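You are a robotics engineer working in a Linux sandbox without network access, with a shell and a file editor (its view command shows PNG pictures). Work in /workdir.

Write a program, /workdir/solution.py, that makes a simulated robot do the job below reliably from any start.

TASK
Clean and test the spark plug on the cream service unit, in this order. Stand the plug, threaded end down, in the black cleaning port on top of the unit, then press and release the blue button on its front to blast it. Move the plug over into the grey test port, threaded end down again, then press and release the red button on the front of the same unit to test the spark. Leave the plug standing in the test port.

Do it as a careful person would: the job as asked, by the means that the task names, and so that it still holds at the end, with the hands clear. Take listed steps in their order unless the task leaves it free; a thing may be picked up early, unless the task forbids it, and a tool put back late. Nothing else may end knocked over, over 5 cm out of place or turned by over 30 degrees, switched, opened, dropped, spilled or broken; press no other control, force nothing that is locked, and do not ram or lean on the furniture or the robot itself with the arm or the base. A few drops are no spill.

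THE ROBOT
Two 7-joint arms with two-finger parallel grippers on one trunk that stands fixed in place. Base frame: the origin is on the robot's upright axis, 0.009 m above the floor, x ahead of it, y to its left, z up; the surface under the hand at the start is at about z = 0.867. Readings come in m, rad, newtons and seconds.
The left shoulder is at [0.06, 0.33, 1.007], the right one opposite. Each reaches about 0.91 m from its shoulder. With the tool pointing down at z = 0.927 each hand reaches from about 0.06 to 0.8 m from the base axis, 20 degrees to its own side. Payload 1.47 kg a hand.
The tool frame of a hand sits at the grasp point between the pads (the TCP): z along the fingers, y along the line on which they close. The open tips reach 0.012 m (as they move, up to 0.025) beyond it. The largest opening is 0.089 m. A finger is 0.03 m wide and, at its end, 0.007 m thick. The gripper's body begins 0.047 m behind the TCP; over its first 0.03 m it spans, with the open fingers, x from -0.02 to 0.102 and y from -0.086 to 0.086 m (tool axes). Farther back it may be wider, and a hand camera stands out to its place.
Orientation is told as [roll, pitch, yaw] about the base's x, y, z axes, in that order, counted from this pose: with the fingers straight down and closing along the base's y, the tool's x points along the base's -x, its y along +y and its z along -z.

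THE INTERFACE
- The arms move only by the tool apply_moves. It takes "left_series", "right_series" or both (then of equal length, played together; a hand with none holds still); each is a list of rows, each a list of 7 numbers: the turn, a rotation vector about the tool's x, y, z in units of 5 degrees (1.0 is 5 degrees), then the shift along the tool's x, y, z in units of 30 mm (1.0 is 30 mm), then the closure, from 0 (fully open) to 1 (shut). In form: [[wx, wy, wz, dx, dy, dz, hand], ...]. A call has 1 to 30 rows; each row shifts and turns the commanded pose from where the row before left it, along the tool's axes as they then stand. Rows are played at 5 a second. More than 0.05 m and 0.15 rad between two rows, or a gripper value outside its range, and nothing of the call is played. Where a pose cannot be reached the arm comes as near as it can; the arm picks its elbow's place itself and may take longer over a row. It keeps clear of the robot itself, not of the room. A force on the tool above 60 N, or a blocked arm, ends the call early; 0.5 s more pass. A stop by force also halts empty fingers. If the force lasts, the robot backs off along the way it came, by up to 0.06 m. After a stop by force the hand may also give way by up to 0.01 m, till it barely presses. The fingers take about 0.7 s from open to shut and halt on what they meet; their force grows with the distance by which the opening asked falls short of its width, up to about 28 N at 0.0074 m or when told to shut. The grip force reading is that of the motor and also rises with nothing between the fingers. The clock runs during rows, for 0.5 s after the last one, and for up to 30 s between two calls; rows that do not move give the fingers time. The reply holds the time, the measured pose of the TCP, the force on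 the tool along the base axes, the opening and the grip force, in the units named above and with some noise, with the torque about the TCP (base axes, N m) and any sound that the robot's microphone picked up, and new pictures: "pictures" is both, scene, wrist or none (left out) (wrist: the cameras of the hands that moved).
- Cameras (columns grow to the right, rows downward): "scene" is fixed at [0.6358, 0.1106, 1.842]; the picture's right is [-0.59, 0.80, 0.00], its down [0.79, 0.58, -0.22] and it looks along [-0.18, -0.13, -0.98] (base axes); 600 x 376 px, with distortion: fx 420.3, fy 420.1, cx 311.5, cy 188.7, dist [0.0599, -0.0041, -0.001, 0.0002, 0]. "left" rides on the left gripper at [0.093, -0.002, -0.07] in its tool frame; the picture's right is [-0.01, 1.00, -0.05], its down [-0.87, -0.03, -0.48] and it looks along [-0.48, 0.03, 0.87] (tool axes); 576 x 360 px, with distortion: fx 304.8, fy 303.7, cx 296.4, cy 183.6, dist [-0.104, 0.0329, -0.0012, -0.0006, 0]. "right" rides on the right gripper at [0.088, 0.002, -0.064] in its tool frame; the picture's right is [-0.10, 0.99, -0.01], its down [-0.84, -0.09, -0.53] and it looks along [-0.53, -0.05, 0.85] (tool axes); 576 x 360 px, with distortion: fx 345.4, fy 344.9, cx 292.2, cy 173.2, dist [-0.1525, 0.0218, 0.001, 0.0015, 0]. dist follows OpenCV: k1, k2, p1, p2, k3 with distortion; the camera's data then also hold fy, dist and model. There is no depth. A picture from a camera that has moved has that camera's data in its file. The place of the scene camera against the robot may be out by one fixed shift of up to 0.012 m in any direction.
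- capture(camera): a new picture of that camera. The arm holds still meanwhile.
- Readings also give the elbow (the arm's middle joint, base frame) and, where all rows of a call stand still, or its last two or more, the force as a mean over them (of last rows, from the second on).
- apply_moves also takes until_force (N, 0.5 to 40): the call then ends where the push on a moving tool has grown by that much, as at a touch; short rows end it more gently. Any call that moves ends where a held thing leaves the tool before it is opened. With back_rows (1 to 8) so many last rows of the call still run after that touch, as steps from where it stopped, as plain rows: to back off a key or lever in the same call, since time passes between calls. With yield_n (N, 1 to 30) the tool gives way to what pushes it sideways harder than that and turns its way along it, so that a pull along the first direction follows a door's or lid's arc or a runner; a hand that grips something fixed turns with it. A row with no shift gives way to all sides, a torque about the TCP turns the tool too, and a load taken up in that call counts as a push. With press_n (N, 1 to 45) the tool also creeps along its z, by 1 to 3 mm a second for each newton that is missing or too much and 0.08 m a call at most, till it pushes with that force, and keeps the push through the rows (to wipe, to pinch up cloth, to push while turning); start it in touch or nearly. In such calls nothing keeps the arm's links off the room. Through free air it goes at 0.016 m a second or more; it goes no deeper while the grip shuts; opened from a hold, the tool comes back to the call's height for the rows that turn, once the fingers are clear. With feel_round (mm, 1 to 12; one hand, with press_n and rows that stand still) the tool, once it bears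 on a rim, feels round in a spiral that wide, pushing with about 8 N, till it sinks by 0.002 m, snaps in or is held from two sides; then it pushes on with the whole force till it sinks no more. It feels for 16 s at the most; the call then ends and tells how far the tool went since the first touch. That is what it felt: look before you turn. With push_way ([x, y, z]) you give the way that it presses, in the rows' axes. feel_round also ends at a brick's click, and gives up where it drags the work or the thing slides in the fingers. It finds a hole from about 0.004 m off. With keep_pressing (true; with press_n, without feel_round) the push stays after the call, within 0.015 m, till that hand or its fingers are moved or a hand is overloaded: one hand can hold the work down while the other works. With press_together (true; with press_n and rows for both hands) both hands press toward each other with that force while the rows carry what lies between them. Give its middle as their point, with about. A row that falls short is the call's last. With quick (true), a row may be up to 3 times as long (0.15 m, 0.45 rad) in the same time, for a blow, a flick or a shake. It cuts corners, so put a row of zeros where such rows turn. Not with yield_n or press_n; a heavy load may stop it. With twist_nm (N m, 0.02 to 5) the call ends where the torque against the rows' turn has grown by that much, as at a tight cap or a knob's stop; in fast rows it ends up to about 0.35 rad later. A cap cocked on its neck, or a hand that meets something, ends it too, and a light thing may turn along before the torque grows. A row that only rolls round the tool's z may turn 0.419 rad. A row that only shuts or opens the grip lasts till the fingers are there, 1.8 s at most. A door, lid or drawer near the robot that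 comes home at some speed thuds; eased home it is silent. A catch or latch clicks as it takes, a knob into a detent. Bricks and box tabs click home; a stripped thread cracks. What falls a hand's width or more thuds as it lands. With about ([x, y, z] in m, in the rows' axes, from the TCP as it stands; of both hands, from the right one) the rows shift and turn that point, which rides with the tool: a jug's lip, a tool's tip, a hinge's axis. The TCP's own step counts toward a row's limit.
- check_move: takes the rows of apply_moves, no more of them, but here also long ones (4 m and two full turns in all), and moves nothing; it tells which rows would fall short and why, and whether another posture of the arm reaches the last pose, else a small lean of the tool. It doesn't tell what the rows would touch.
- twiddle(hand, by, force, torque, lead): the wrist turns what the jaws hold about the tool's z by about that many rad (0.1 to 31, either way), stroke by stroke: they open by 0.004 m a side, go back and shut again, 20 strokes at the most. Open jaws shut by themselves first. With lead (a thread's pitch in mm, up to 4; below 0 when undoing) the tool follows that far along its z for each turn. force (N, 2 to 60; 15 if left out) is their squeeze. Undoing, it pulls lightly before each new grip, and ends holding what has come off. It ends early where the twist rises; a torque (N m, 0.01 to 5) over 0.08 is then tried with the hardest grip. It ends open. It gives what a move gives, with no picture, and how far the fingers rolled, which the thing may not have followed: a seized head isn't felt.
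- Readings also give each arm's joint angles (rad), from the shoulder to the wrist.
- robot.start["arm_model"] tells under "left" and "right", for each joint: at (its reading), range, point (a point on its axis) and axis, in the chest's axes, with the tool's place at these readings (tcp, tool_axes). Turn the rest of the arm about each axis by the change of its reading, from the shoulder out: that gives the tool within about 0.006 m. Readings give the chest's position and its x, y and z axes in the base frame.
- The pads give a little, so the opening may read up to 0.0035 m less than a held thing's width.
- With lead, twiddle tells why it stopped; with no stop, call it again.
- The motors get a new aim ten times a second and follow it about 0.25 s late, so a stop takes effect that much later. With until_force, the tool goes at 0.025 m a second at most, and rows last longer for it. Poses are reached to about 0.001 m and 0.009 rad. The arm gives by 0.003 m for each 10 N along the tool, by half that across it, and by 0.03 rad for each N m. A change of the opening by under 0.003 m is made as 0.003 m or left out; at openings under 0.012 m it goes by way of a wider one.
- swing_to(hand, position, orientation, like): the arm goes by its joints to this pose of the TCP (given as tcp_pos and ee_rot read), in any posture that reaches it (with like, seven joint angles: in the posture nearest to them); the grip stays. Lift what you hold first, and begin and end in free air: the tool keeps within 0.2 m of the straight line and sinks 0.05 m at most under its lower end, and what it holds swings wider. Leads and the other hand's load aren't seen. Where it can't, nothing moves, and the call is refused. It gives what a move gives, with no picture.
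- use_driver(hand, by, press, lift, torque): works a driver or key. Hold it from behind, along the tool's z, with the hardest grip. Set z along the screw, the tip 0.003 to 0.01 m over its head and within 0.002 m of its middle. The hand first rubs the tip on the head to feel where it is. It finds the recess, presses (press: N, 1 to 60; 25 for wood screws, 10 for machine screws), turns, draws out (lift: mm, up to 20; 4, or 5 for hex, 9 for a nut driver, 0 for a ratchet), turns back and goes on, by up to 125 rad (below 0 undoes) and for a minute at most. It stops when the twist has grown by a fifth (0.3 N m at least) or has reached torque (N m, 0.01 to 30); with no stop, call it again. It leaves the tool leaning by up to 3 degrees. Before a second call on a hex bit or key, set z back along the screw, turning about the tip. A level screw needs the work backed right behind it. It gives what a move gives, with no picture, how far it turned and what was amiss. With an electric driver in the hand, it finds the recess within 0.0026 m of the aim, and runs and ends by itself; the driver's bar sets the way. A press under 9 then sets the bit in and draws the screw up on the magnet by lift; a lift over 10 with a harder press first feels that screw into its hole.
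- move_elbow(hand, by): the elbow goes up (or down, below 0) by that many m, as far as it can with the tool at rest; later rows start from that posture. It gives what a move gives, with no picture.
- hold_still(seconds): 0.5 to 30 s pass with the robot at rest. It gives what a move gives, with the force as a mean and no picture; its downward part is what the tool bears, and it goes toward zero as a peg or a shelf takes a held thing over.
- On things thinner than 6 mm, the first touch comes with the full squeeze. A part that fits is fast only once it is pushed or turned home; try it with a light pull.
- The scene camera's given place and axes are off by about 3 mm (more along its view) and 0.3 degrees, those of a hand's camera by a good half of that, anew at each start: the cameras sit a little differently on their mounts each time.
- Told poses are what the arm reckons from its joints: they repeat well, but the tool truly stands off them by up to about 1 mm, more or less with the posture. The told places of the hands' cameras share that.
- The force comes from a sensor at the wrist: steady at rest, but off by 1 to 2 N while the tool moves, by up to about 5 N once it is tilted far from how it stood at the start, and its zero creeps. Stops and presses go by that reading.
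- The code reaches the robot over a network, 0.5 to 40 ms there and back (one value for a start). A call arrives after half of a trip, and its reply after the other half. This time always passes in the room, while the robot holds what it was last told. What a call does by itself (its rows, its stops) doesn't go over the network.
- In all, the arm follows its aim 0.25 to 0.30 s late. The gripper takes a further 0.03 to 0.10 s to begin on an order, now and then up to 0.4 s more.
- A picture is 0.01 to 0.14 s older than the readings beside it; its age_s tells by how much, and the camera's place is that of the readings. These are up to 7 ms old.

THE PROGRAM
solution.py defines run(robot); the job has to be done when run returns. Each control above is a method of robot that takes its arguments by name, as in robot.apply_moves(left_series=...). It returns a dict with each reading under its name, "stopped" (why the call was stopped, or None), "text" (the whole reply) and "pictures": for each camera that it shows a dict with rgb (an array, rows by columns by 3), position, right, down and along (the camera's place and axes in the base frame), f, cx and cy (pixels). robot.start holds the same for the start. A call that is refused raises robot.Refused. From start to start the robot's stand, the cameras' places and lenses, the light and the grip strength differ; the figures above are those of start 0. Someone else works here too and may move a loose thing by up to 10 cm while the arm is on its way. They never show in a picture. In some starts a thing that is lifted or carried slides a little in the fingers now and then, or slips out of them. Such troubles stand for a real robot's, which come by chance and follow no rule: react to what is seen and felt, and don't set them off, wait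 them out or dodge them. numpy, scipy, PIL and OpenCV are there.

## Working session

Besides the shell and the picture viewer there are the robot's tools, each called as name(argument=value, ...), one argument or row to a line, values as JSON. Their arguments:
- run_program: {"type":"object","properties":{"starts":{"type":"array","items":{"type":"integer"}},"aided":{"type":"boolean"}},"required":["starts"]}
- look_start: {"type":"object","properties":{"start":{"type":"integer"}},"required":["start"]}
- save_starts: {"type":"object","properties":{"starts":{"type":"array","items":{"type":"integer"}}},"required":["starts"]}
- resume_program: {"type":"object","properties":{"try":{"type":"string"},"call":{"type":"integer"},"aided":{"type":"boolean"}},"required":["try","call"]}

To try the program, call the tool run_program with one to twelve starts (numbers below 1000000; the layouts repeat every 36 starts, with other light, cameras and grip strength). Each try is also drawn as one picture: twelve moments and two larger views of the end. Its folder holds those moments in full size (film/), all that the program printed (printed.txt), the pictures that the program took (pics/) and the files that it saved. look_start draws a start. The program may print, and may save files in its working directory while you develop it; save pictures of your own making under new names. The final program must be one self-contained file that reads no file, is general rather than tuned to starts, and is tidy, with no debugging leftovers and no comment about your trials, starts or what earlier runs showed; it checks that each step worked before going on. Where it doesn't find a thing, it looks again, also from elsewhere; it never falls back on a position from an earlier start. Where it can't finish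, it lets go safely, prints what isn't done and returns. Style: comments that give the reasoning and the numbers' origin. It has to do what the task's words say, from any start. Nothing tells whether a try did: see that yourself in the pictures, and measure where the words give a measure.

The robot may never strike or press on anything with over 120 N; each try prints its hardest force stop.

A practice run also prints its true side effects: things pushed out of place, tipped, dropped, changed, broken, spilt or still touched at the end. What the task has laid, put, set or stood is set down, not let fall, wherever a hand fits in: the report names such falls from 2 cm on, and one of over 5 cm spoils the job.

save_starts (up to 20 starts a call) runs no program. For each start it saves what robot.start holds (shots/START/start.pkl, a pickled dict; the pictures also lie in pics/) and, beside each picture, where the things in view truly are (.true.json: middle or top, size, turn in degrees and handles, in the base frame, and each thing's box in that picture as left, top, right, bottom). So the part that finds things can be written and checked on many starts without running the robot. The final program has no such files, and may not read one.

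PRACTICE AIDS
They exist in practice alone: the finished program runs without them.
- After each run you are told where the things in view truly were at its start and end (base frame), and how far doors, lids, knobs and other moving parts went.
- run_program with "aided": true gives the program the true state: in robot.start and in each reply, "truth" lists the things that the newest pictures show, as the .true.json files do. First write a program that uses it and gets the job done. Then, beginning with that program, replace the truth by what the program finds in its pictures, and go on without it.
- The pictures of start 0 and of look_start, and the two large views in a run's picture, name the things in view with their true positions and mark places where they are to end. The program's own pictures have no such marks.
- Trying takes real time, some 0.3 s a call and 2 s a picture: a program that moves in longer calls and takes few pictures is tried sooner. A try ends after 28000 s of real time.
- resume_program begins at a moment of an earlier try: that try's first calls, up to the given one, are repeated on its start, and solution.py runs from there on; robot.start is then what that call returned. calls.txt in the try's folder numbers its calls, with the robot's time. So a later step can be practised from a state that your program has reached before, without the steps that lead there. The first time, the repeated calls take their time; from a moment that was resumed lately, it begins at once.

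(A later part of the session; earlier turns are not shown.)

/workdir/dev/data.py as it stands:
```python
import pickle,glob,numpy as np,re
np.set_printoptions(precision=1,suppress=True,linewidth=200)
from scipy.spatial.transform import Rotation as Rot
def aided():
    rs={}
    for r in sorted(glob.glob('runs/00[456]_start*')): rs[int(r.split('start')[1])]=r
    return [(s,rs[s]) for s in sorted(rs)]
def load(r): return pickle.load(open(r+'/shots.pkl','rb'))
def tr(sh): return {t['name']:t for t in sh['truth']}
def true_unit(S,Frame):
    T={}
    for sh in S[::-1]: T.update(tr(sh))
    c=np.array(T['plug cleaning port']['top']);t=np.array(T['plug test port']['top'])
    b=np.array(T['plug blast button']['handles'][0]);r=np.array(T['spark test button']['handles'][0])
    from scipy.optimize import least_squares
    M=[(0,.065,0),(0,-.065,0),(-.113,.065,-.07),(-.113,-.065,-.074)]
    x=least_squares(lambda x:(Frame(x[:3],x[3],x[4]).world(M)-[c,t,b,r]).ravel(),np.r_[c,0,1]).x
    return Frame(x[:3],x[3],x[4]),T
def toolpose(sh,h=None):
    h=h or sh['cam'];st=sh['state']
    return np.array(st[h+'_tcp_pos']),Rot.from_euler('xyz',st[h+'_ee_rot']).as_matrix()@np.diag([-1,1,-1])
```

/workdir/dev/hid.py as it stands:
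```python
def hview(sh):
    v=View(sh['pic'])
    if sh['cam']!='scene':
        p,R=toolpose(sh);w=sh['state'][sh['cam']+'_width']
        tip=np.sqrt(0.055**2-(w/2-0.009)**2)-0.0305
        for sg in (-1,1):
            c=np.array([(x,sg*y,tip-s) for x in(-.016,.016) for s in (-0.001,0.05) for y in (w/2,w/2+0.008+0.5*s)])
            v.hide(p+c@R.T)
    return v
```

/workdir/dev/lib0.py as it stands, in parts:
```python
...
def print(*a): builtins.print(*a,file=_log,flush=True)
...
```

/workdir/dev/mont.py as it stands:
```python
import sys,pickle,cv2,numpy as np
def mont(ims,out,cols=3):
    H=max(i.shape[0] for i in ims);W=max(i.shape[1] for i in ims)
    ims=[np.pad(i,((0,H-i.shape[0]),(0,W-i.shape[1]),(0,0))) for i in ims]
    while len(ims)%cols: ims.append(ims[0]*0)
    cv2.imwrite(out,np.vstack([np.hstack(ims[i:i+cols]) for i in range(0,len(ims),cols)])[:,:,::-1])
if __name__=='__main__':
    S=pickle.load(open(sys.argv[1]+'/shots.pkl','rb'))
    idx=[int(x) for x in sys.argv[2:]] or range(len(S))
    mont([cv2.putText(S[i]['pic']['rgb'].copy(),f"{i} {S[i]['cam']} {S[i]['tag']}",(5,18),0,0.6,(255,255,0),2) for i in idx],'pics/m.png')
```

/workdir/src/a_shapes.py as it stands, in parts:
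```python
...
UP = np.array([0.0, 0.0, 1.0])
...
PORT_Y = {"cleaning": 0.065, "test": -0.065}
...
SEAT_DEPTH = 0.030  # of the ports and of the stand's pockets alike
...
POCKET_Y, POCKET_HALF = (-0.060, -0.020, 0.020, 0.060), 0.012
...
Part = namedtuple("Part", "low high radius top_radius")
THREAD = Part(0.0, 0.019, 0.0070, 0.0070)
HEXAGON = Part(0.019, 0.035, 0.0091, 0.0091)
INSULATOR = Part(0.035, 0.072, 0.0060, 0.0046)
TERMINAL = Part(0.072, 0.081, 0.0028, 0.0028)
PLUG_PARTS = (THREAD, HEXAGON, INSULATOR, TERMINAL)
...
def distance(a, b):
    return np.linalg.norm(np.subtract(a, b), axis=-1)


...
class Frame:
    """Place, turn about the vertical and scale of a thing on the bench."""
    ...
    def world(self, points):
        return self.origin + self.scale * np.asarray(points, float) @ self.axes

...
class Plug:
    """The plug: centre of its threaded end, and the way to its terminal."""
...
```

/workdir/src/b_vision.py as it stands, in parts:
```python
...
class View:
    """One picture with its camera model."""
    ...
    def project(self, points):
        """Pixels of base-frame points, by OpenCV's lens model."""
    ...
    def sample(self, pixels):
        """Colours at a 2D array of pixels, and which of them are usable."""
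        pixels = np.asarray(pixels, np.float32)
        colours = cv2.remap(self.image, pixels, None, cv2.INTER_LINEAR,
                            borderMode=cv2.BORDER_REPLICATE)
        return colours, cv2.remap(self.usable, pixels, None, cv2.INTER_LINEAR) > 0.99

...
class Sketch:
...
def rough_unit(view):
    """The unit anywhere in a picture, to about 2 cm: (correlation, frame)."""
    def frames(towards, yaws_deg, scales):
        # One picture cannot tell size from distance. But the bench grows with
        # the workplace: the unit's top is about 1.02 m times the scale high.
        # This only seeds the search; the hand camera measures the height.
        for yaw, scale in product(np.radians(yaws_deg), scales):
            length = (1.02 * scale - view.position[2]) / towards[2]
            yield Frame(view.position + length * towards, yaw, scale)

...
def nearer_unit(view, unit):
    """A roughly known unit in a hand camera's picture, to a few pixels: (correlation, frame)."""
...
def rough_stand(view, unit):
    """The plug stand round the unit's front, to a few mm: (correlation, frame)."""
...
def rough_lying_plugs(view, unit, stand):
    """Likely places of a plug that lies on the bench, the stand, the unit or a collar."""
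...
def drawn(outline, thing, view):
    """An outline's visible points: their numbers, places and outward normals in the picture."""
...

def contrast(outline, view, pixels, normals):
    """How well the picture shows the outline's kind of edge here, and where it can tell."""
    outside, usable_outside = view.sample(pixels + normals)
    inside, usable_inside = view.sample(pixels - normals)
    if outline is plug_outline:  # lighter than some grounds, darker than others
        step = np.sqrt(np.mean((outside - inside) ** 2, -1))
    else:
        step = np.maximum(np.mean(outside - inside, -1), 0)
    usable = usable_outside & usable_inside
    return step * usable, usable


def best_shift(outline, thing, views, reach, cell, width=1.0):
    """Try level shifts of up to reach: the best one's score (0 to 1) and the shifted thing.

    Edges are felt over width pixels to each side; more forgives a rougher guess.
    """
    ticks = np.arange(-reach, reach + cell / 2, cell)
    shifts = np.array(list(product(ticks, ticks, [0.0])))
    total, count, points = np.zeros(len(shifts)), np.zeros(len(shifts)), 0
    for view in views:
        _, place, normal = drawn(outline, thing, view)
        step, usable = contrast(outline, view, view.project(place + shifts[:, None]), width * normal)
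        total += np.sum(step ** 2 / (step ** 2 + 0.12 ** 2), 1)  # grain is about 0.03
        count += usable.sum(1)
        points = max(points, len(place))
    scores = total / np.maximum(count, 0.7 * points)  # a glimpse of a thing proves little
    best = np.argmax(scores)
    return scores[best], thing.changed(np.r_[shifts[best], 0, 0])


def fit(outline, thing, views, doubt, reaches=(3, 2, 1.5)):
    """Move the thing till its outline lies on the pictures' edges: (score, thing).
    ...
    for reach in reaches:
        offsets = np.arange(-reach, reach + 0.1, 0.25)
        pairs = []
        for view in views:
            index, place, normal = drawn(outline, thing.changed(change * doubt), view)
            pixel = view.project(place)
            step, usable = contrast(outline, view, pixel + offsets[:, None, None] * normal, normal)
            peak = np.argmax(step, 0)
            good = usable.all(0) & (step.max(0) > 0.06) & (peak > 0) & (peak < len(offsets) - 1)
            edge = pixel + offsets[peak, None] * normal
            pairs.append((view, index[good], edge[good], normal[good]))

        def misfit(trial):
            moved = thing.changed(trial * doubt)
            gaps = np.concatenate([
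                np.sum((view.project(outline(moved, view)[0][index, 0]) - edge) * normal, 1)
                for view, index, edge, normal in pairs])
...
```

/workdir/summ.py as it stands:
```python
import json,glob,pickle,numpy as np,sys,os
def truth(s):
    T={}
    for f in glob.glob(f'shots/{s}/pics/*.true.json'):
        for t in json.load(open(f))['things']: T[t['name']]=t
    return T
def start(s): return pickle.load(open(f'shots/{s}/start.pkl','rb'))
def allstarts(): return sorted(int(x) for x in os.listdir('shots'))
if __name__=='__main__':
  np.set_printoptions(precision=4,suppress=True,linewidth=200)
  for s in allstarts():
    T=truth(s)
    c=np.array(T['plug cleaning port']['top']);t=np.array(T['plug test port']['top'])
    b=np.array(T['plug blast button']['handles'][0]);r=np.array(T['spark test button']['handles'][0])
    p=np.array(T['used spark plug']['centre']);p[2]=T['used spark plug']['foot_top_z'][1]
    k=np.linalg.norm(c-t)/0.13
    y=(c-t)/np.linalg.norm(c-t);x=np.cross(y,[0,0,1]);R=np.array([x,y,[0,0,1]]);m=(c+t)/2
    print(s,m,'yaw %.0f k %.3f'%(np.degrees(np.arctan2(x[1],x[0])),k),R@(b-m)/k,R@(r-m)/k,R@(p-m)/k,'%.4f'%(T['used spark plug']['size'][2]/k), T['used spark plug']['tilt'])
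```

```bash
cd /workdir && cat > dev/t4.py <<'E'
import sys,time,os;sys.path.insert(0,'dev')
from data import *
exec(open('src/a_shapes.py').read()+open('src/b_vision.py').read()+open('dev/hid.py').read())
C=pickle.load(open('dev/frames.pkl','rb')) if os.path.exists('dev/frames.pkl') else {}
for s,r in aided():
    S=load(r);U,T=true_unit(S,Frame);t=time.time()
    if s not in C:
        m,u=rough_unit(View(S[0]['pic']));V=[hview(sh) for sh in S[1:4]]
        m,u=nearer_unit(V[0],u);_,u=fit(unit_outline,u,V[:1],[.02,.02,.02,.05,.02],(6,3,2));_,u=fit(unit_outline,u,V,[.02,.02,.02,.05,.02],(8,4,2))
        _,st=fit(stand_outline,rough_stand(V[0],u)[1],V[:1],[.005,.005,.001,.05,0]);C[s]=[(f.origin,f.yaw,f.scale) for f in (u,st)]
    u,st=[Frame(*x) for x in C[s]]
    seats=[st.world([0,y,-SEAT_DEPTH]) for y in POCKET_Y]+[u.world([0,y,0]) for y in PORT_Y.values()]
    o=f'{s}'
    for sh in S:
        if sh['tag'] in('overview','after blue','after red') and sh['cam']==S[1]['cam']:
            v=hview(sh);sc=[]
            for seat in seats:
                _,p=best_shift(plug_outline,Plug(seat,UP,u.scale),[v],0.003,0.001)
                sc.append(fit(plug_outline,p,[v],[.002,.002,.001,.1,.1],(3,2))[0])
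            o+=' '+str((100*np.array(sc)).astype(int))
    for i,sh in enumerate(S):
        if sh['tag']=='pre' and sh['cam']==S[1]['cam']:
            c=np.array(tr(sh)['used spark plug']['centre']);seat=min(seats,key=lambda x:distance(x[:2],c[:2]));V=[hview(x) for x in S[i:i+2]]
            _,p=best_shift(plug_outline,Plug(seat,UP,u.scale),V[:1],0.005,0.0005)
            _,p=fit(plug_outline,p,V[:1],[.002,.002,.001,.1,.1],(4,2))
            q,p=fit(plug_outline,p,V,[.002,.002,.002,.1,.1],(4,2))
            o+=f' {q:.2f} {(p.middle-c-u.origin+U.origin)*1000} {np.degrees(np.arccos(p.axis[2])):.0f}'
    print(o,'t %.1f'%(time.time()-t))
pickle.dump(C,open('dev/frames.pkl','wb'))
E
python3 dev/t4.py
```

```text
0 [40 77 49 47 20 22] [42 43 50 45 74 21] [46 42 50 46 20 73] 0.68 [-0.2 -0.7 -1.4] 0 0.84 [-0.2 -0.8 -2. ] 1 t 5.6
1 [37 88 45 37 19 12] [38 48 43 36 76 18] [38 47 45 35 18 70] 0.71 [ 0.6 -1.  -1.7] 0 0.83 [ 0.2 -0.4 -0. ] 0 t 5.5
2 [39 79 46 48 23 25] [37 39 48 50 79 24] [41 38 52 49 22 67] 0.70 [-0.6 -0.2 -0.2] 0 0.86 [-0.8  0.1 -0.1] 0 t 5.4
3 [39 84 49 49 29 23] [40 45 50 49 77 23] 0.70 [ 0.5  0.2 -1.9] 1 0.87 [ 0.8 -0.  -1.6] 1 t 4.5
4 [41 84 56 40 21 23] [41 47 54 41 77 23] [42 47 54 39 21 71] 0.69 [ 0.4  0.2 -1.3] 0 0.84 [ 0.8 -0.6 -2.2] 1 t 5.5
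5 [45 86 48 41 30 16] [43 42 47 40 79 17] [43 43 47 40 29 76] 0.68 [ 0.5 -0.8 -0.7] 0 0.83 [ 1.2 -1.  -1.4] 0 t 5.5
6 [42 73 33 48 27 23] [42 46 44 48 69 23] [42 43 42 47 26 66] 0.67 [-0.5  0.2 -0.6] 0 0.80 [-0.3  0.7  0.6] 0 t 5.6
7 [52 86 55 46 21 25] [50 31 54 43 73 27] [47 50 57 45 21 73] 0.74 [ 0.1  0.7 -0.9] 1 0.84 [-0.1  0.3 -0.7] 1 t 5.0
8 [36 78 47 32 18 16] [37 38 44 28 72 18] 0.69 [ 0.9 -0.9 -1.6] 0 0.83 [ 1.  -0.4 -1.9] 1 t 4.6
9 [43 84 43 37 17 27] [44 42 38 40 75 23] [44 40 39 37 12 77] 0.70 [ 0.1  0.2 -1.7] 0 0.81 [ 0.2 -0.4 -0.4] 0 t 5.3
10 [39 77 44 39 26 17] [40 39 42 36 75 15] [42 38 43 34 24 46] 0.71 [-0.7 -0.4 -1.7] 0 0.80 [ 0.2 -0.4 -1.1] 0 t 5.4
11 [42 81 45 41 17 20] [41 47 45 38 68 24] [42 47 43 38 18 73] 0.62 [ 0.5  0.  -1.5] 1 0.78 [ 0.1  0.2 -1. ] 0 t 5.9
12 [48 81 50 42 19 24] [49 50 49 40 66 25] [47 51 50 41 18 61] 0.63 [-1.  -0.6  0.1] 0 0.80 [ 0.1 -0.5 -0.4] 0 t 6.0
13 [45 69 44 51 19 21] 0.60 [ 0.  -0.  -2.3] 0 t 3.6
14 [36 73 28 42 18 17] [35 42 32 42 72 14] 0.56 [-1.1 -1.1 -2.1] 1 0.77 [0.9 0.1 0.3] 0 t 5.3
15 [41 84 49 51 30 25] [42 43 46 51 73 21] [40 42 48 45 30 69] 0.75 [-0.2  0.6 -1.7] 0 0.87 [ 0.4 -0.1 -1.4] 0 t 5.5
16 [51 75 45 38 18 25] [50 48 43 38 61 24] [44 46 45 37 18 59] 0.58 [-1.1 -1.2 -0.7] 0 0.77 [-0.  -0.5 -2. ] 1 t 5.7
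17 [38 84 48 51 21 22] [40 45 49 48 75 22] [42 45 49 51 21 71] 0.71 [-0.  -0.5 -1.1] 0 0.84 [ 0.1 -1.1 -0.9] 0 t 5.8
18 [40 77 51 48 21 22] [40 44 50 48 75 22] [41 44 52 46 21 71] 0.71 [ 0.7 -1.1 -3.1] 1 0.83 [ 0.1  0.3 -1.4] 0 t 5.4
19 [34 79 42 46 24 14] [35 43 41 46 81 12] [36 42 41 46 25 76] 0.73 [-0.2 -0.7 -1.2] 0 0.81 [-0.3 -0.6 -1.3] 0 t 5.7
20 [44 80 34 34 17 22] [42 42 33 34 75 20] [42 43 34 34 17 67] 0.67 [-0.4  0.3 -2.7] 0 0.79 [-0.2  0.1 -1.8] 0 t 5.5
21 [44 79 54 52 19 22] 0.66 [-0.3 -1.  -1.6] 0 t 3.6
22 [44 77 46 44 22 26] [43 49 46 45 63 25] [44 49 47 41 21 64] 0.60 [-0.1  0.6 -1.4] 0 0.76 [-1.3 -0.1  0.1] 0 t 6.1
23 [36 84 50 54 19 21] [38 41 49 53 74 21] [37 44 50 55 19 75] 0.72 [-0.1 -0.5 -1.5] 0 0.83 [-1.1  0.5  0.7] 0 t 5.5
```

```bash
cd /workdir && python3 - <<'E'
b=open('src/b_vision.py').read()
i=b.index("def contrast");j=b.index("def best_shift")
b=b[:i]+'''def contrast(outline, view, pixels, normals):
    """How well the picture shows the outline's kind of edge here, and where it can tell."""
    def difference(way):
        (ahead, usable), (behind, usable_too) = view.sample(pixels + way), view.sample(pixels - way)
        return ahead - behind, usable & usable_too

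    over, usable = difference(normals)
    along, _ = difference(normals[:, ::-1] * [1, -1])
    if outline is not plug_outline:  # the plug is lighter than some grounds, darker than others
        over = np.maximum(over, 0)
    # An edge that only crosses the outline changes along it as well.
    step = np.sqrt(np.mean(over ** 2, -1)) - np.sqrt(np.mean(along ** 2, -1))
    return np.maximum(step, 0) * usable, usable


'''+b[j:]
b=b.replace("0.12 ** 2), 1)  # grain is about 0.03","0.08 ** 2), 1)  # grain is about 0.03").replace("step.max(0) > 0.06","step.max(0) > 0.05")
open('src/b_vision.py','w').write(b)
E
cat > dev/t5.py <<'E'
import sys,time,os;sys.path.insert(0,'dev')
from data import *
exec(open('src/a_shapes.py').read()+open('src/b_vision.py').read()+open('dev/hid.py').read())
D=[]
for s,r in aided()[::2]:
    S=load(r);U,T=true_unit(S,Frame)
    for i,sh in enumerate(S):
        if sh['tag']=='pre':
            c=np.array(tr(sh)['used spark plug']['centre']);V=[hview(x) for x in S[i:i+3]]
            _,p=best_shift(plug_outline,Plug(c-0.0405*U.scale*UP,UP,U.scale),V[:1],0.005,0.0005)
            _,p=fit(plug_outline,p,V[:1],[.002,.002,.002,.01,.01],(4,2))
            _,p=fit(plug_outline,p,V,[.002,.002,.002,.01,.01],(8,4,2));D.append([p,V,c-0.0405*U.scale*UP])
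def setp(x):
    global PLUG_PARTS,HEXAGON
    HEXAGON=Part(.019,x[0],x[3],x[3]);PLUG_PARTS=(THREAD,HEXAGON,Part(x[0],x[1],x[4],x[5]),Part(x[1],x[2],x[6],x[6]))
def tot(x):
    setp(x);t=[]
    for p,V,_ in D:
        for v in V:
            _,pl,n=drawn(plug_outline,p,v);st,us=contrast(plug_outline,v,v.project(pl)[None],n);t.append(st.sum()/us.sum())
    return np.mean(t)
x=np.array([.035,.072,.081,.0091,.006,.0046,.0028])
for it in range(3):
    for i in (0,1,3,4,5,6):
        d=np.arange(-3,4)*(0.0003 if i<3 else 0.00012);x[i]+=d[np.argmax([tot(x+np.eye(7)[i]*e) for e in d])]
    print((x*1000).round(2).tolist(),tot(x))
    for d in D: d[0]=fit(plug_outline,d[0],d[1],[.002,.002,.002,.01,.01],(3,2))[1]
    print(np.mean([d[0].foot-d[2] for d in D],0)*1000)
E
python3 dev/t5.py
```

```text
[34.7, 72.0, 81.0, 8.98, 5.76, 4.6, 2.8] 0.26768963467541734
[ 0.2 -0.1 -0.3]
[34.7, 72.0, 81.0, 8.98, 5.76, 4.6, 2.8] 0.2686798699598058
[ 0.2 -0.1 -0.3]
[34.7, 72.0, 81.0, 8.98, 5.76, 4.6, 2.8] 0.2685506159759274
[ 0.2 -0.1 -0.3]
```

```bash
cd /workdir && sed -i 's/0.035, 0.0091, 0.0091)/0.035, 0.0090, 0.0090)/; s/0.072, 0.0060, 0.0046)/0.072, 0.0058, 0.0046)/' src/a_shapes.py && rm dev/frames.pkl && (python3 dev/t4.py > /tmp/t4.txt &) ; cat > dev/t6.py <<'E'
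import sys,time,os;sys.path.insert(0,'dev')
from data import *
from mont import mont
exec(open('src/a_shapes.py').read()+open('src/b_vision.py').read()+open('dev/hid.py').read())
ims=[]
for r,idx in (('runs/005_start3',None),('runs/003_start0',[14])):
    S=load(r);U,T=true_unit(S,Frame);st=rough_stand(View(S[0]['pic']),U)[1]
    for i in idx or [i for i,x in enumerate(S) if x['tag']=='lost']:
        sh=S[i];v=hview(sh);t=time.time();P=rough_lying_plugs(v,U,st);tp=tr(sh)['used spark plug'];print(r,i,sh['cam'],tp,time.time()-t)
        res=sorted((fit(plug_outline,p,[v],[.003,.003,.001,.1,.1],(3,2)) for p in P),key=lambda x:-x[0])
        for q,p in res[:6]: print('  %.2f'%q,(p.middle-tp['centre'])*1000,p.axis*100)
        im=sh['pic']['rgb'].copy()
        for q in v.project(drawn(plug_outline,res[0][1],v)[1])[::4]: im[int(round(q[1])),int(round(q[0]))]=(0,255,0)
        ims.append(im)
mont(ims,'pics/m.png')
E
python3 dev/t6.py; sleep 130; cat /tmp/t4.txt
```

```text
runs/005_start3 27 scene {'name': 'used spark plug', 'centre': [0.826, 0.054, 0.96], 'size': [0.018, 0.016, 0.076], 'yaw': -158.0, 'tilt': 90, 'foot_top_z': [0.948, 0.972]} 1.329422950744629
  0.80 [  33.1  -27.9 -102.4] [ 36.9 -92.5  -9.6]
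  0.79 [7.  0.4 0.6] [ 38.3 -92.3  -3.3]
  0.41 [-74.4 -83.4  28.8] [-87.4  48.5   0.6]
  0.35 [-120.4 -108.8 -102.3] [-74.7  65.8   9. ]
  0.33 [-147.1   71.2  -66.8] [-15.   98.8   4.1]
  0.30 [-324.5   83.3 -102.5] [39.8 91.6 -5.4]
runs/005_start3 28 left {'name': 'used spark plug', 'centre': [0.826, 0.054, 0.96], 'size': [0.018, 0.016, 0.076], 'yaw': -158.0, 'tilt': 90, 'foot_top_z': [0.948, 0.972]} 1.3893589973449707
  0.61 [-33.5   2.   28.5] [ 43.9 -89.8   2. ]
  0.50 [ 129.2    2.4 -102.1] [ 48.5 -87.3  -4.6]
  0.29 [ 138.4   34.3 -102.3] [98.3 17.2 -6.3]
  0.28 [-23.5 -36.2   1. ] [11.  99.3 -2.8]
  0.27 [-57.4 -25.8  28.8] [-5.8 99.7  5.1]
  0.18 [-119.5  -56.1 -102.6] [-51.4  85.6  -5.5]
runs/003_start0 14 left {'name': 'used spark plug', 'centre': [0.71, 0.121, 1.01], 'size': [0.019, 0.016, 0.078], 'yaw': 67.0, 'tilt': 90, 'foot_top_z': [1.002, 1.018]} 1.4354500770568848
  0.26 [-113.7 -175.5  -97.4] [99.9  3.9 -2.3]
  0.24 [  32.6 -110.2    0.7] [88.6 46.2 -1.9]
  0.21 [  35.2 -135.     0.6] [ 92.1 -37.5 -10.3]
  0.17 [  45.1 -131.3  -27.8] [80.8 58.7 -5. ]
  0.16 [  -6.1 -153.9  -28.3] [-98.3 -17.9   3.1]
  0.08 [  63.9  167.6 -134.2] [-90.2 -43.2  -0.1]
0 [17 70 41 41 13 13] [17 21 42 32 68 16] [17 21 40 32 10 68] 0.65 [-0.7 -0.3 -0.3] 0 0.80 [-0.5 -0.6 -1.4] 1 t 5.4
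1 [19 86 35 19 13 13] [18 40 34 19 63 15] [19 37 33 21 12 58] 0.68 [ 0.1 -0.9 -0.8] 0 0.81 [ 0.1 -0.5  0. ] 0 t 5.6
2 [15 73 42 18 15 16] [17 19 37 20 69 17] [14 17 39 18 13 64] 0.68 [-0.8 -0.1  0.2] 0 0.84 [-1.   0.1  0.1] 0 t 5.2
3 [18 73 39 42 16 17] [17 33 40 40 74 16] 0.68 [-0.   0.4 -1. ] 0 0.85 [ 0.4  0.1 -1. ] 1 t 4.4
4 [29 79 38 17 12 14] [30 33 37 17 69 14] [30 35 38 13 13 55] 0.66 [-0.1  0.5 -0.4] 0 0.79 [ 0.3 -0.4 -1.5] 1 t 5.6
5 [31 81 37 21 19 13] [30 33 42 19 73 11] [29 33 43 20 20 68] 0.66 [ 0.1 -0.7 -0.1] 0 0.80 [ 1.  -1.  -1.2] 0 t 5.7
6 [17 67 26 37 11 16] [15 33 27 40 68 15] [16 31 28 34 18 57] 0.66 [-0.8  0.4 -0.1] 0 0.78 [-0.6  0.8  0.9] 0 t 5.8
7 [38 79 44 22 14 18] [38 17 45 26 57 18] [29 34 40 23 10 60] 0.69 [-0.3  0.5 -0.5] 1 0.78 [-0.4  0.2 -0.6] 1 t 5.5
8 [14 73 34 18 19 14] [16 23 35 17 66 12] 0.66 [ 0.6 -0.8 -1.1] 0 0.80 [ 0.6 -0.4 -1.4] 1 t 4.6
9 [35 81 29 18  9 18] [31 32 29 18 62 14] [34 31 27 18  6 68] 0.67 [-0.2  0.4 -1.3] 0 0.78 [-0.  -0.3 -0.1] 0 t 5.4
10 [26 72 36 18 14 11] [25 31 32 22 68 14] [29 30 32 17 16 44] 0.69 [-1.1 -0.3 -1.1] 0 0.76 [ 0.  -0.4 -1.1] 0 t 5.5
11 [21 78 38 23 13 12] [21 38 35 26 66 10] [17 33 36 24 13 64] 0.60 [ 0.2 -0.1 -1. ] 1 0.76 [-0.1  0.1 -0.7] 1 t 5.4
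12 [18 81 36 23 12 16] [37 36 38 25 62 18] [38 27 34 29 12 56] 0.59 [-1.3 -0.6  0.4] 0 0.77 [-0.4 -0.7  0.3] 0 t 5.7
13 [21 63 42 42 13 15] 0.59 [-0.2  0.1 -1.9] 1 t 3.3
14 [12 66 16 33 12 11] [12 31 20 33 65 11] 0.56 [-1.3 -0.8 -1.2] 1 0.75 [0.7 0.  0.5] 1 t 4.7
15 [14 75 41 35 19 15] [16 20 36 21 61 15] [20 24 37 41 20 66] 0.72 [-0.4  0.7 -1.2] 0 0.84 [ 0.2 -0.  -1.1] 0 t 5.2
16 [37 75 21 28 11 16] [38 35 19 27 50 18] [37 37 25 27 11 52] 0.55 [-1.3 -1.3 -0.7] 1 0.75 [-0.3 -0.6 -1.5] 1 t 5.8
17 [20 79 40 39 13 14] [19 36 41 37 70 15] [19 32 41 40 13 70] 0.69 [-0.5 -0.2 -0.2] 0 0.82 [-0.2 -1.  -0.7] 0 t 5.3
18 [14 67 43 44 10 12] [14 26 41 44 65 12] [13 24 42 42 12 61] 0.68 [ 0.2 -0.9 -2.1] 0 0.81 [-0.2  0.3 -1.3] 0 t 5.6
19 [18 72 31 34 16  7] [17 30 28 34 72  6] [15 32 30 33 16 62] 0.72 [-0.4 -0.7 -1.1] 0 0.78 [-0.4 -0.5 -1.4] 1 t 5.7
20 [34 75 17 17 11 10] [31 39 19 12 64 16] [26 38 18 12 10 62] 0.65 [-0.8  0.1 -2.2] 0 0.75 [-0.5 -0.1 -1.4] 0 t 5.7
21 [17 65 43 43 11 16] 0.65 [-0.5 -1.  -1.3] 0 t 3.5
22 [23 74 35 24 14 16] [18 23 38 24 51 18] [20 21 38 27 14 51] 0.56 [-0.4  0.5 -1.3] 0 0.71 [-1.5 -0.1  0.3] 1 t 5.8
23 [24 78 32 39 14 14] [28 33 28 41 64 15] [26 26 32 40 12 66] 0.70 [-0.4 -0.4 -1.3] 0 0.82 [-1.1  0.4  0.6] 0 t 5.4Traceback (most recent call last):
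  File "/workdir/dev/t6.py", line 13, in <module>
    for q in v.project(drawn(plug_outline,res[0][1],v)[1])[::4]: im[int(round(q[1])),int(round(q[0]))]=(0,255,0)
                                                                 ~~^^^^^^^^^^^^^^^^^^^^^^^^^^^^^^^^^^^
IndexError: index 399 is out of bounds for axis 0 with size 360
```

View /workdir/pics/m.png

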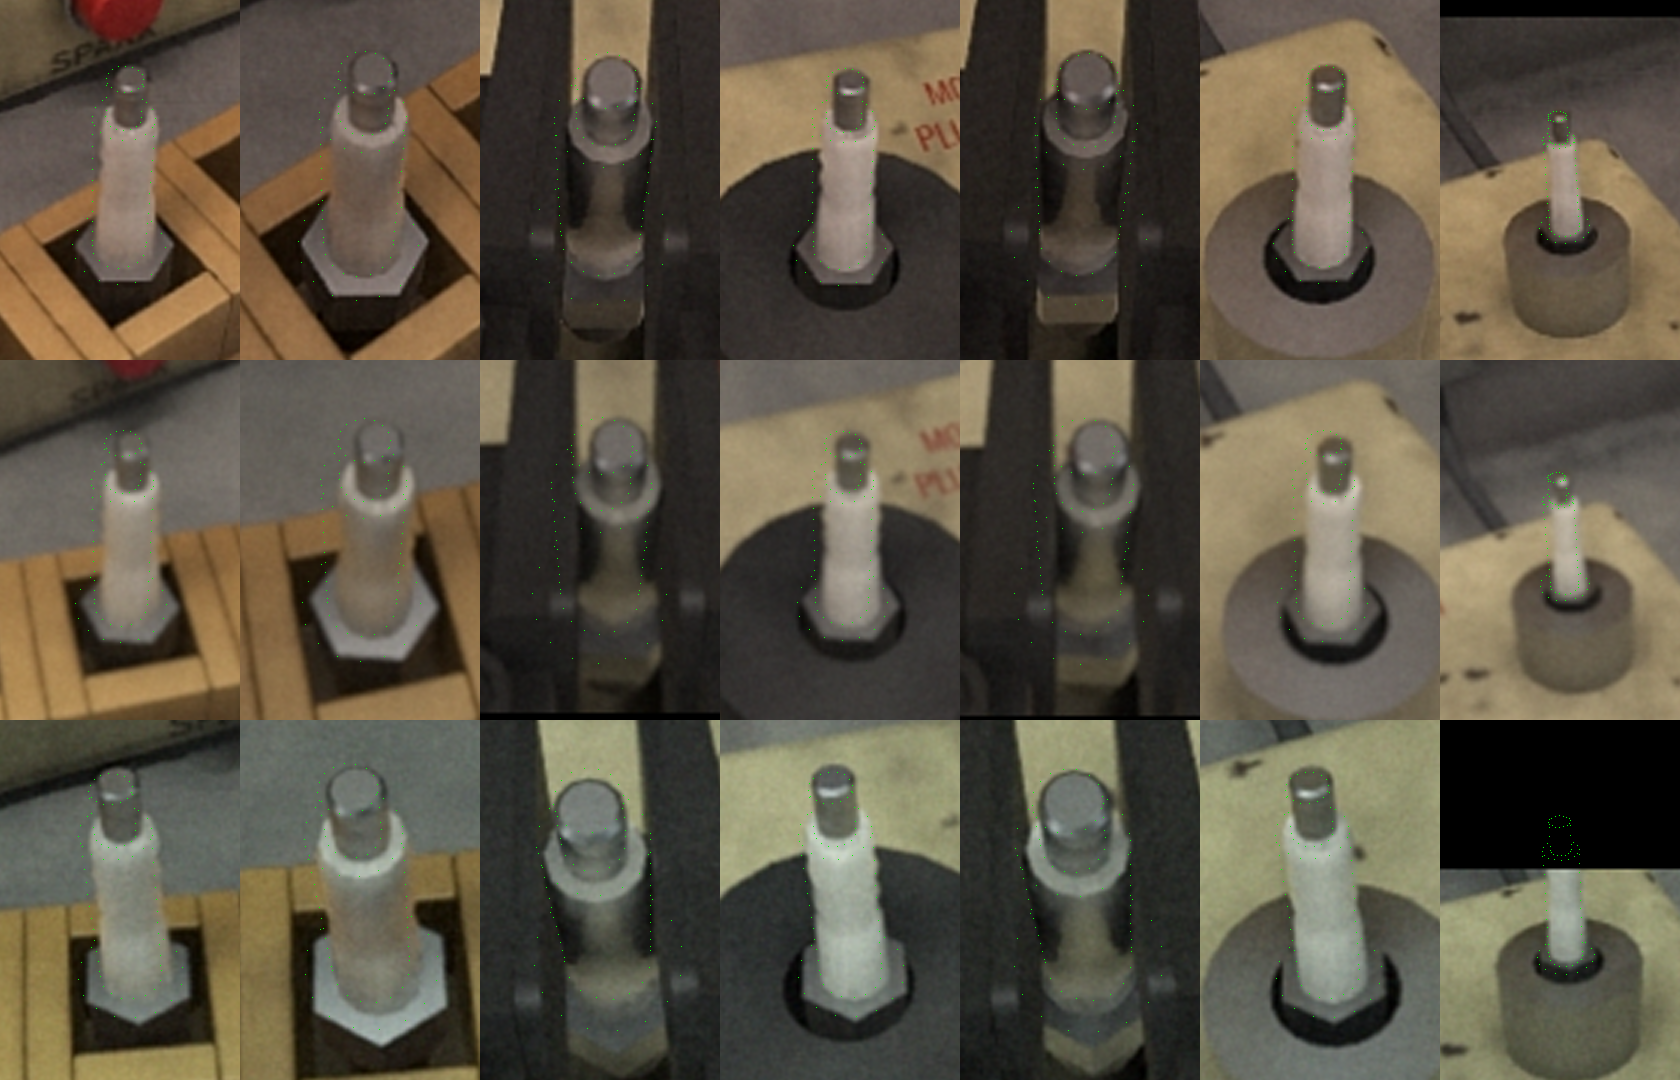

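```bash
cd /workdir && python3 - <<'E'
import sys;sys.path.insert(0,'.')
from summ import *
print(start(0)['arm_model']['left']['range'],start(0)['arm_model']['right']['range'])
import re,glob
for f in ['runs/005_start1/log.txt','runs/006_start1/log.txt']:
    print(f)
    for l in list(open(f))[:34]:
        if l.startswith(('move','swing')): print(l[:11],re.search(r'err \[.*?\]',l).group(0),re.search(r'q \[.*?\]',l).group(0))
        elif l.startswith(('CHECK','TEXT')): print(l[:330])
E
grep -c SHORT runs/00[456]*/log.txt | grep -v ':0'; python3 summ.py | cut -c1-52
```

```text
[[-3.05433, 3.05433], [-2.02458, 2.05949], [-3.05433, 3.05433], [-0.05236, 3.15905], [-3.05433, 3.05433], [-1.65806, 3.10669], [-3.05433, 3.05433]] [[-3.05433, 3.05433], [-2.02458, 2.05949], [-3.05433, 3.05433], [-0.05236, 3.15905], [-3.05433, 3.05433], [-1.65806, 3.10669], [-3.05433, 3.05433]]
runs/005_start1/log.txt
move right  err [ 0.     -0.0072  0.    ] q [ 0.836 -0.38  -0.642  1.292 -0.264  2.145 -3.06 ]
swing left  err [-0.1207 -0.0939 -0.0833] q [ 0.393 -0.103 -0.045  2.105 -0.035  0.005  0.031]
move left t err [-0.2207 -0.0939 -0.0833] q [ 0.393 -0.103 -0.045  2.105 -0.037  0.005  0.03 ]
move left t err [-0.0033  0.7967 -0.5019] q [ 0.232  0.443 -0.038  1.536  0.213 -0.061 -0.188]
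move left t err [ 0.1713 -0.0363  0.6981] q [ 0.23   0.653 -0.052  1.262  0.201  0.005 -0.166]
move left t err [-0.0033 -0.6033  0.0981] q [ 0.253  0.433 -0.068  1.494  0.199 -0.007 -0.168]
move left t err [-0.1188 -0.3825  0.    ] q [ 0.089 -0.112  0.442  2.1    1.084 -0.138 -0.986]
move left t err [  0.1812   0.0175 144.0202] q [ 0.346 -0.079  0.222  2.056  1.337 -0.176 -1.253]
move left t err [  0.2855   0.1381 143.8212] q [ 0.543  0.119  0.014  1.768  1.861 -0.176 -1.812]
move left t err [  0.2472   0.6463 142.8616] q [ 0.525  0.182  0.028  1.714  1.822 -0.171 -1.777]
move left t err [  0.3472   0.8463 143.2616] q [ 0.525  0.182  0.026  1.714  1.822 -0.171 -1.778]
move left t err [  0.3472   0.8463 143.2616] q [ 0.525  0.182  0.026  1.714  1.822 -0.171 -1.778]
move left t err [  1.5472  -1.5537 143.0362] q [ 1.426  0.098 -1.073  1.693  0.248  0.199 -0.18 ]
move left t err [ -7.8738  -7.4829 142.7362] q [ 0.325  0.946 -0.661  0.377  0.689  0.681 -0.154]
move left t err [ -7.2738  -6.4829 141.6362] q [ 0.323  0.946 -0.658  0.379  0.686  0.681 -0.154]
move left t err [ -7.123   -7.2169 142.7362] q [ 0.806  0.38  -0.817  1.227  0.553  0.452 -0.309]
swing left  err [0.7793 0.5061 0.1167] q [ 0.365 -0.099 -0.012  2.103  0.021  0.    -0.019]
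move left t err [0.7793 0.5061 0.2167] q [ 0.363 -0.099 -0.012  2.103  0.019  0.    -0.019]
runs/006_start1/log.txt
move right  err [ 0.     -0.0072  0.    ] q [ 0.836 -0.38  -0.642  1.292 -0.264  2.145 -3.06 ]
swing left  err [-0.1207 -0.0939 -0.0833] q [ 0.393 -0.103 -0.045  2.105 -0.035  0.005  0.031]
move left t err [-0.2207 -0.0939 -0.0833] q [ 0.393 -0.103 -0.045  2.105 -0.037  0.005  0.03 ]
move left t err [-0.0033  0.7967 -0.5019] q [ 0.232  0.443 -0.038  1.536  0.213 -0.061 -0.188]
move left t err [ 0.2713 -0.2363 -0.2019] q [ 0.23   0.654 -0.054  1.262  0.201  0.003 -0.166]
move left t err [-0.0033 -0.5033 -0.0019] q [ 0.251  0.433 -0.068  1.494  0.199 -0.009 -0.168]
move left t err [0.3812 0.7175 0.3   ] q [ 0.051 -0.11   0.482  2.079  1.182 -0.131 -1.08 ]
move left t err [-0.4188  0.4175 -0.5798] q [-1.309 -0.356  1.672  2.119  2.667  0.293 -2.354]
move left t err [ 0.1855 -0.1619  0.1212] q [-1.635 -0.496  1.958  1.969  2.618  0.332 -2.213]
move left t err [-0.4528 -0.1537 -0.2384] q [-1.709 -0.565  2.012  1.908  2.599  0.347 -2.149]
move left t err [-0.3528 -0.2537 -0.2384] q [-1.709 -0.567  2.012  1.908  2.601  0.347 -2.149]
move left t err [-0.4528 -0.1537 -0.2384] q [-1.709 -0.567  2.012  1.908  2.601  0.347 -2.149]
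move left t err [-0.3528  0.2463 -0.7638] q [-1.827 -0.237  2.271  1.77   1.787 -0.005 -1.592]
move left t err [ 0.6262 -0.3829  0.1362] q [-2.436 -0.913  2.199  1.042  1.445  0.358 -0.801]
move left t err [ 0.1262 -0.4829 -0.6638] q [-2.435 -0.911  2.201  1.045  1.445  0.356 -0.801]
move left t err [-0.6738 -0.3829  2.6981] q [-2.443 -0.908  2.304  1.101  1.56   0.267 -0.977]
TEXT ["stopped in row 12 (left hand): the force on the tool changed by as much as was asked; the commanded pose now lies on the row's line, as far along as the tool got"]

move left t err [ 0.9 -0.6 -0.3] q [-2.442 -0.915  2.3    1.096  1.553  0.267 -0.963]
move left t err [ 0.6803  0.4741 -0.9625] q [-2.361 -0.799  2.295  1.25   1.607  0.227 -1.086]
move left t err [ 0.2857 -0.4165 -0.2434] q [-2.251 -0.649  2.269  1.426  1.655  0.19  -1.211]
move left t err [ 0.7884 -0.6118 -0.8   ] q [-2.166 -0.559  2.18   1.478  1.407  0.215 -1.   ]
0 [0.718  0.0525 0.973 ] yaw 3 k 0.963 [-0.1123  0.0
1 [0.898  0.1155 1.046 ] yaw 6 k 1.029 [-0.1123  0.0
2 [0.6945 0.125  0.941 ] yaw 4 k 0.926 [-0.1138  0.0
3 [0.773 0.058 0.952] yaw 3 k 0.940 [-0.1129  0.0652
4 [0.6925 0.0705 0.944 ] yaw 6 k 0.936 [-0.1128  0.0
5 [0.905 0.205 1.075] yaw -2 k 1.062 [-0.113   0.064
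6 [0.7845 0.056  0.986 ] yaw 0 k 0.969 [-0.1135  0.0
7 [ 0.712  -0.0625  0.962 ] yaw -6 k 0.935 [-0.1127 
8 [0.9065 0.008  1.046 ] yaw 3 k 1.032 [-0.1135  0.0
9 [ 0.7295 -0.7035  1.08  ] yaw -38 k 1.063 [-0.1125
10 [0.911 0.234 1.062] yaw 4 k 1.049 [-0.1127  0.065
11 [ 0.762  -0.0335  0.959 ] yaw -1 k 0.946 [-0.1131
12 [ 0.783 -0.051  0.945] yaw -7 k 0.929 [-0.1137  0
13 [0.7265 0.1105 0.978 ] yaw 6 k 0.951 [-0.1131  0.
14 [0.8935 0.0445 1.087 ] yaw 0 k 1.069 [-0.1132  0.
15 [0.7505 0.13   0.97  ] yaw 5 k 0.942 [-0.1129  0.
16 [ 0.79   -0.0635  0.947 ] yaw -5 k 0.919 [-0.1135
17 [0.7755 0.0415 0.961 ] yaw -2 k 0.932 [-0.1128  0
18 [0.7125 0.0855 0.943 ] yaw 5 k 0.919 [-0.1136  0.
19 [0.928  0.2105 1.06  ] yaw -3 k 1.040 [-0.1136  0
20 [ 0.7015 -0.0085  0.982 ] yaw -1 k 0.962 [-0.1123
21 [0.757 0.047 1.022] yaw 4 k 1.003 [-0.113   0.064
22 [ 0.751  -0.0005  0.979 ] yaw -4 k 0.948 [-0.1131
23 [0.7265 0.014  0.95  ] yaw 2 k 0.939 [-0.113   0.
```

```bash
cd /workdir && python3 - <<'E'
import sys;sys.path.insert(0,'dev')
from data import *
np.set_printoptions(precision=1,suppress=True,linewidth=220)
for s,r in aided():
    S=load(r);o=f'{s} {S[1]["cam"][0]}';el=[]
    for sh in S:
        if sh['cam']=='scene': continue
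        q=np.array(sh['state'][sh['cam']+'_joint angles']);el.append(sh['state'][sh['cam']+'_elbow'][2])
        if sh['tag'] in('overview','at','in','pressed'): o+=f" {sh['tag'][:2]}{q[[2,4,5]]}"
    print(o,'%.2f'%min(el))
E
```

```text
0 l ov[ 0.   0.1 -0.2] at[ 0. -0. -1.] in[-0.1 -0.1 -0.5] pr[-0.  -0.7  0.4] at[-0.1 -0.  -0.5] in[-0.1 -0.  -0.5] pr[ 0.  -0.7  0.6] 1.24
1 l ov[-0. -0.  0.] at[2.  2.6 0.3] in[2.3 1.6 0.3] pr[ 0.  -0.4  0.6] at[-0.   0.  -0.1] in[-0.   0.   0.1] pr[-0.4 -0.   0.8] 1.12
2 l ov[ 0.   0.1 -0.2] at[-0.1 -0.  -1.2] in[-0.2 -0.1 -0.7] pr[ 0.  -0.9  0.2] at[-0.1 -0.1 -0.7] in[-0.1 -0.  -0.6] pr[ 0.5 -1.1  0.5] 1.25
3 l ov[-0.  -0.  -0.3] at[-0. -0. -1.] in[-0.1 -0.1 -0.5] pr[-0.  -0.7  0.4] at[-0.1 -0.  -0.5] 1.22
4 l ov[ 0.  -0.  -0.2] at[ 0.   0.  -1.1] in[-0.1 -0.  -0.7] pr[-0.  -0.9  0.4] at[-0.1 -0.1 -0.7] in[-0.1 -0.  -0.6] pr[ 0.2 -0.9  0.6] 1.24
5 l ov[-0.   0.   0.1] at[-0.   0.  -0.6] in[-0.   0.1  0. ] pr[ 0.1 -0.1  0.6] at[ 0. -0.  0.] in[ 0.  -0.   0.1] pr[-0.2 -0.1  0.6] 1.17
6 l ov[ 0.   0.1 -0.2] at[-0.1 -0.  -0.9] in[-0.1 -0.1 -0.4] pr[-0.  -0.6  0.4] at[-0.1 -0.1 -0.4] in[-0.1 -0.1 -0.3] pr[-0.2 -0.5  0.5] 1.21
7 r ov[ 0.   0.2 -0.2] at[-0.2 -0.  -1.1] in[-0.2 -0.1 -0.5] pr[-0.1 -0.7  0.6] at[ 0.1  0.1 -0.5] in[ 0.1  0.1 -0.6] pr[ 0.  -0.8  0.4] 1.24
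8 l ov[-0.2  0.   0. ] at[ 0.2  0.2 -0.5] in[-0.1  0.3  0.1] pr[ 0.  -0.4  0.7] at[ 0.  -0.1  0.1] in[-0.1 -0.1 -0.5] ov[-0.2  0.1  0. ] at[ 0.3  0.2 -0.6] in[-0.1  0.3  0. ] pr[ 0.1 -0.4  0.7] 1.12
9 r ov[0.  0.  0.2] at[ 0.1 -0.  -0.7] in[ 0.  -0.4 -0.1] pr[ 0.  -0.3  0.6] at[-0.   0.1 -0.1] in[ 0.   0.1 -0.2] pr[-0.1 -0.1  0.5] 1.25
10 l ov[0.  0.  0.1] at[-0.2 -0.1 -0.6] in[ 0.  -0.1 -0. ] pr[ 0.1 -0.2  0.6] at[ 0. -0. -0.] in[ 0.  -0.   0.1] pr[-0.2 -0.1  0.7] 1.16
11 r ov[-0.   0.1 -0.3] at[-0.2 -0.  -1. ] in[-0.1 -0.1 -0.4] pr[-0.2 -0.5  0.5] at[ 0.   0.  -0.4] in[ 0.   0.  -0.5] pr[-0.  -0.7  0.3] 1.21
12 r ov[-0.1  0.1 -0.3] at[ 0.  0. -1.] in[-0.  -0.  -0.4] pr[-0.4 -0.3  0.5] at[-0.  -0.  -0.4] in[-0.1 -0.1 -0.5] pr[-0.  -0.7  0.4] 1.19
13 l ov[ 0.   0.1 -0.1] at[-0.2 -0.  -1. ] 1.27
14 l ov[0.1 0.  0.1] at[-0.3 -0.2 -0.5] in[ 0.1 -0.3  0.1] pr[ 0.1 -0.4  0.7] at[ 0.2 -0.3  0.1] in[-0.4 -0.3 -0.5] ov[-0.3  0.   0.1] at[ 0.5  0.2 -0.6] in[-0.2  0.4  0.1] pr[ 0.  -0.4  0.8] 1.11
15 l ov[ 0.   0.1 -0.2] at[-0.1 -0.  -1. ] in[-0.2 -0.1 -0.5] pr[-0.  -0.7  0.3] at[-0.1 -0.1 -0.5] in[-0.1 -0.1 -0.5] pr[ 0.2 -0.8  0.5] 1.24
16 r ov[-0.1  0.1 -0.3] at[-0.  0. -1.] in[-0.  -0.  -0.4] pr[-0.3 -0.4  0.5] at[-0.  -0.  -0.4] in[-0.1 -0.1 -0.5] pr[-0.  -0.7  0.4] 1.19
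17 l ov[-0.   0.1 -0.2] at[-0.2 -0.  -1. ] in[-0.2 -0.1 -0.5] pr[-0.  -0.6  0.3] at[-0.1 -0.1 -0.5] in[-0.  -0.  -0.4] pr[-0.1 -0.5  0.5] 1.21
18 l ov[-0.   0.1 -0.3] at[ 0.   0.  -1.1] in[-0.1 -0.  -0.6] pr[-0.  -0.9  0.3] at[-0.1 -0.1 -0.7] in[-0.  -0.  -0.5] pr[ 0.3 -1.   0.6] 1.24
19 l ov[-0. -0.  0.] at[-0.1 -0.1 -0.6] in[ 0.  -0.1  0.1] pr[ 0.1 -0.1  0.6] at[ 0.  -0.   0.1] in[ 0.  -0.1  0.1] pr[-0.2 -0.   0.6] 1.13
20 r ov[-0.   0.  -0.2] at[-0.1 -0.  -1. ] in[-0.1 -0.1 -0.4] pr[-0.1 -0.7  0.6] at[-0.1 -0.1 -0.4] in[-0.1 -0.1 -0.5] pr[ 0.  -0.8  0.4] 1.24
21 l ov[-0.  -0.  -0.3] at[-0.  0. -1.] 1.24
22 r ov[-0.   0.1 -0.2] at[-0.  -0.  -0.9] in[-0.  -0.1 -0.3] pr[-0.3 -0.4  0.6] at[-0.1 -0.1 -0.3] in[-0.1 -0.1 -0.5] pr[-0.  -0.7  0.5] 1.21
23 l ov[ 0.   0.  -0.3] at[ 0.  0. -1.] in[-0.1 -0.  -0.6] pr[ 0.  -0.8  0.4] at[-0.1 -0.1 -0.6] in[-0.1 -0.1 -0.5] pr[-0.2 -0.6  0.5] 1.22
```

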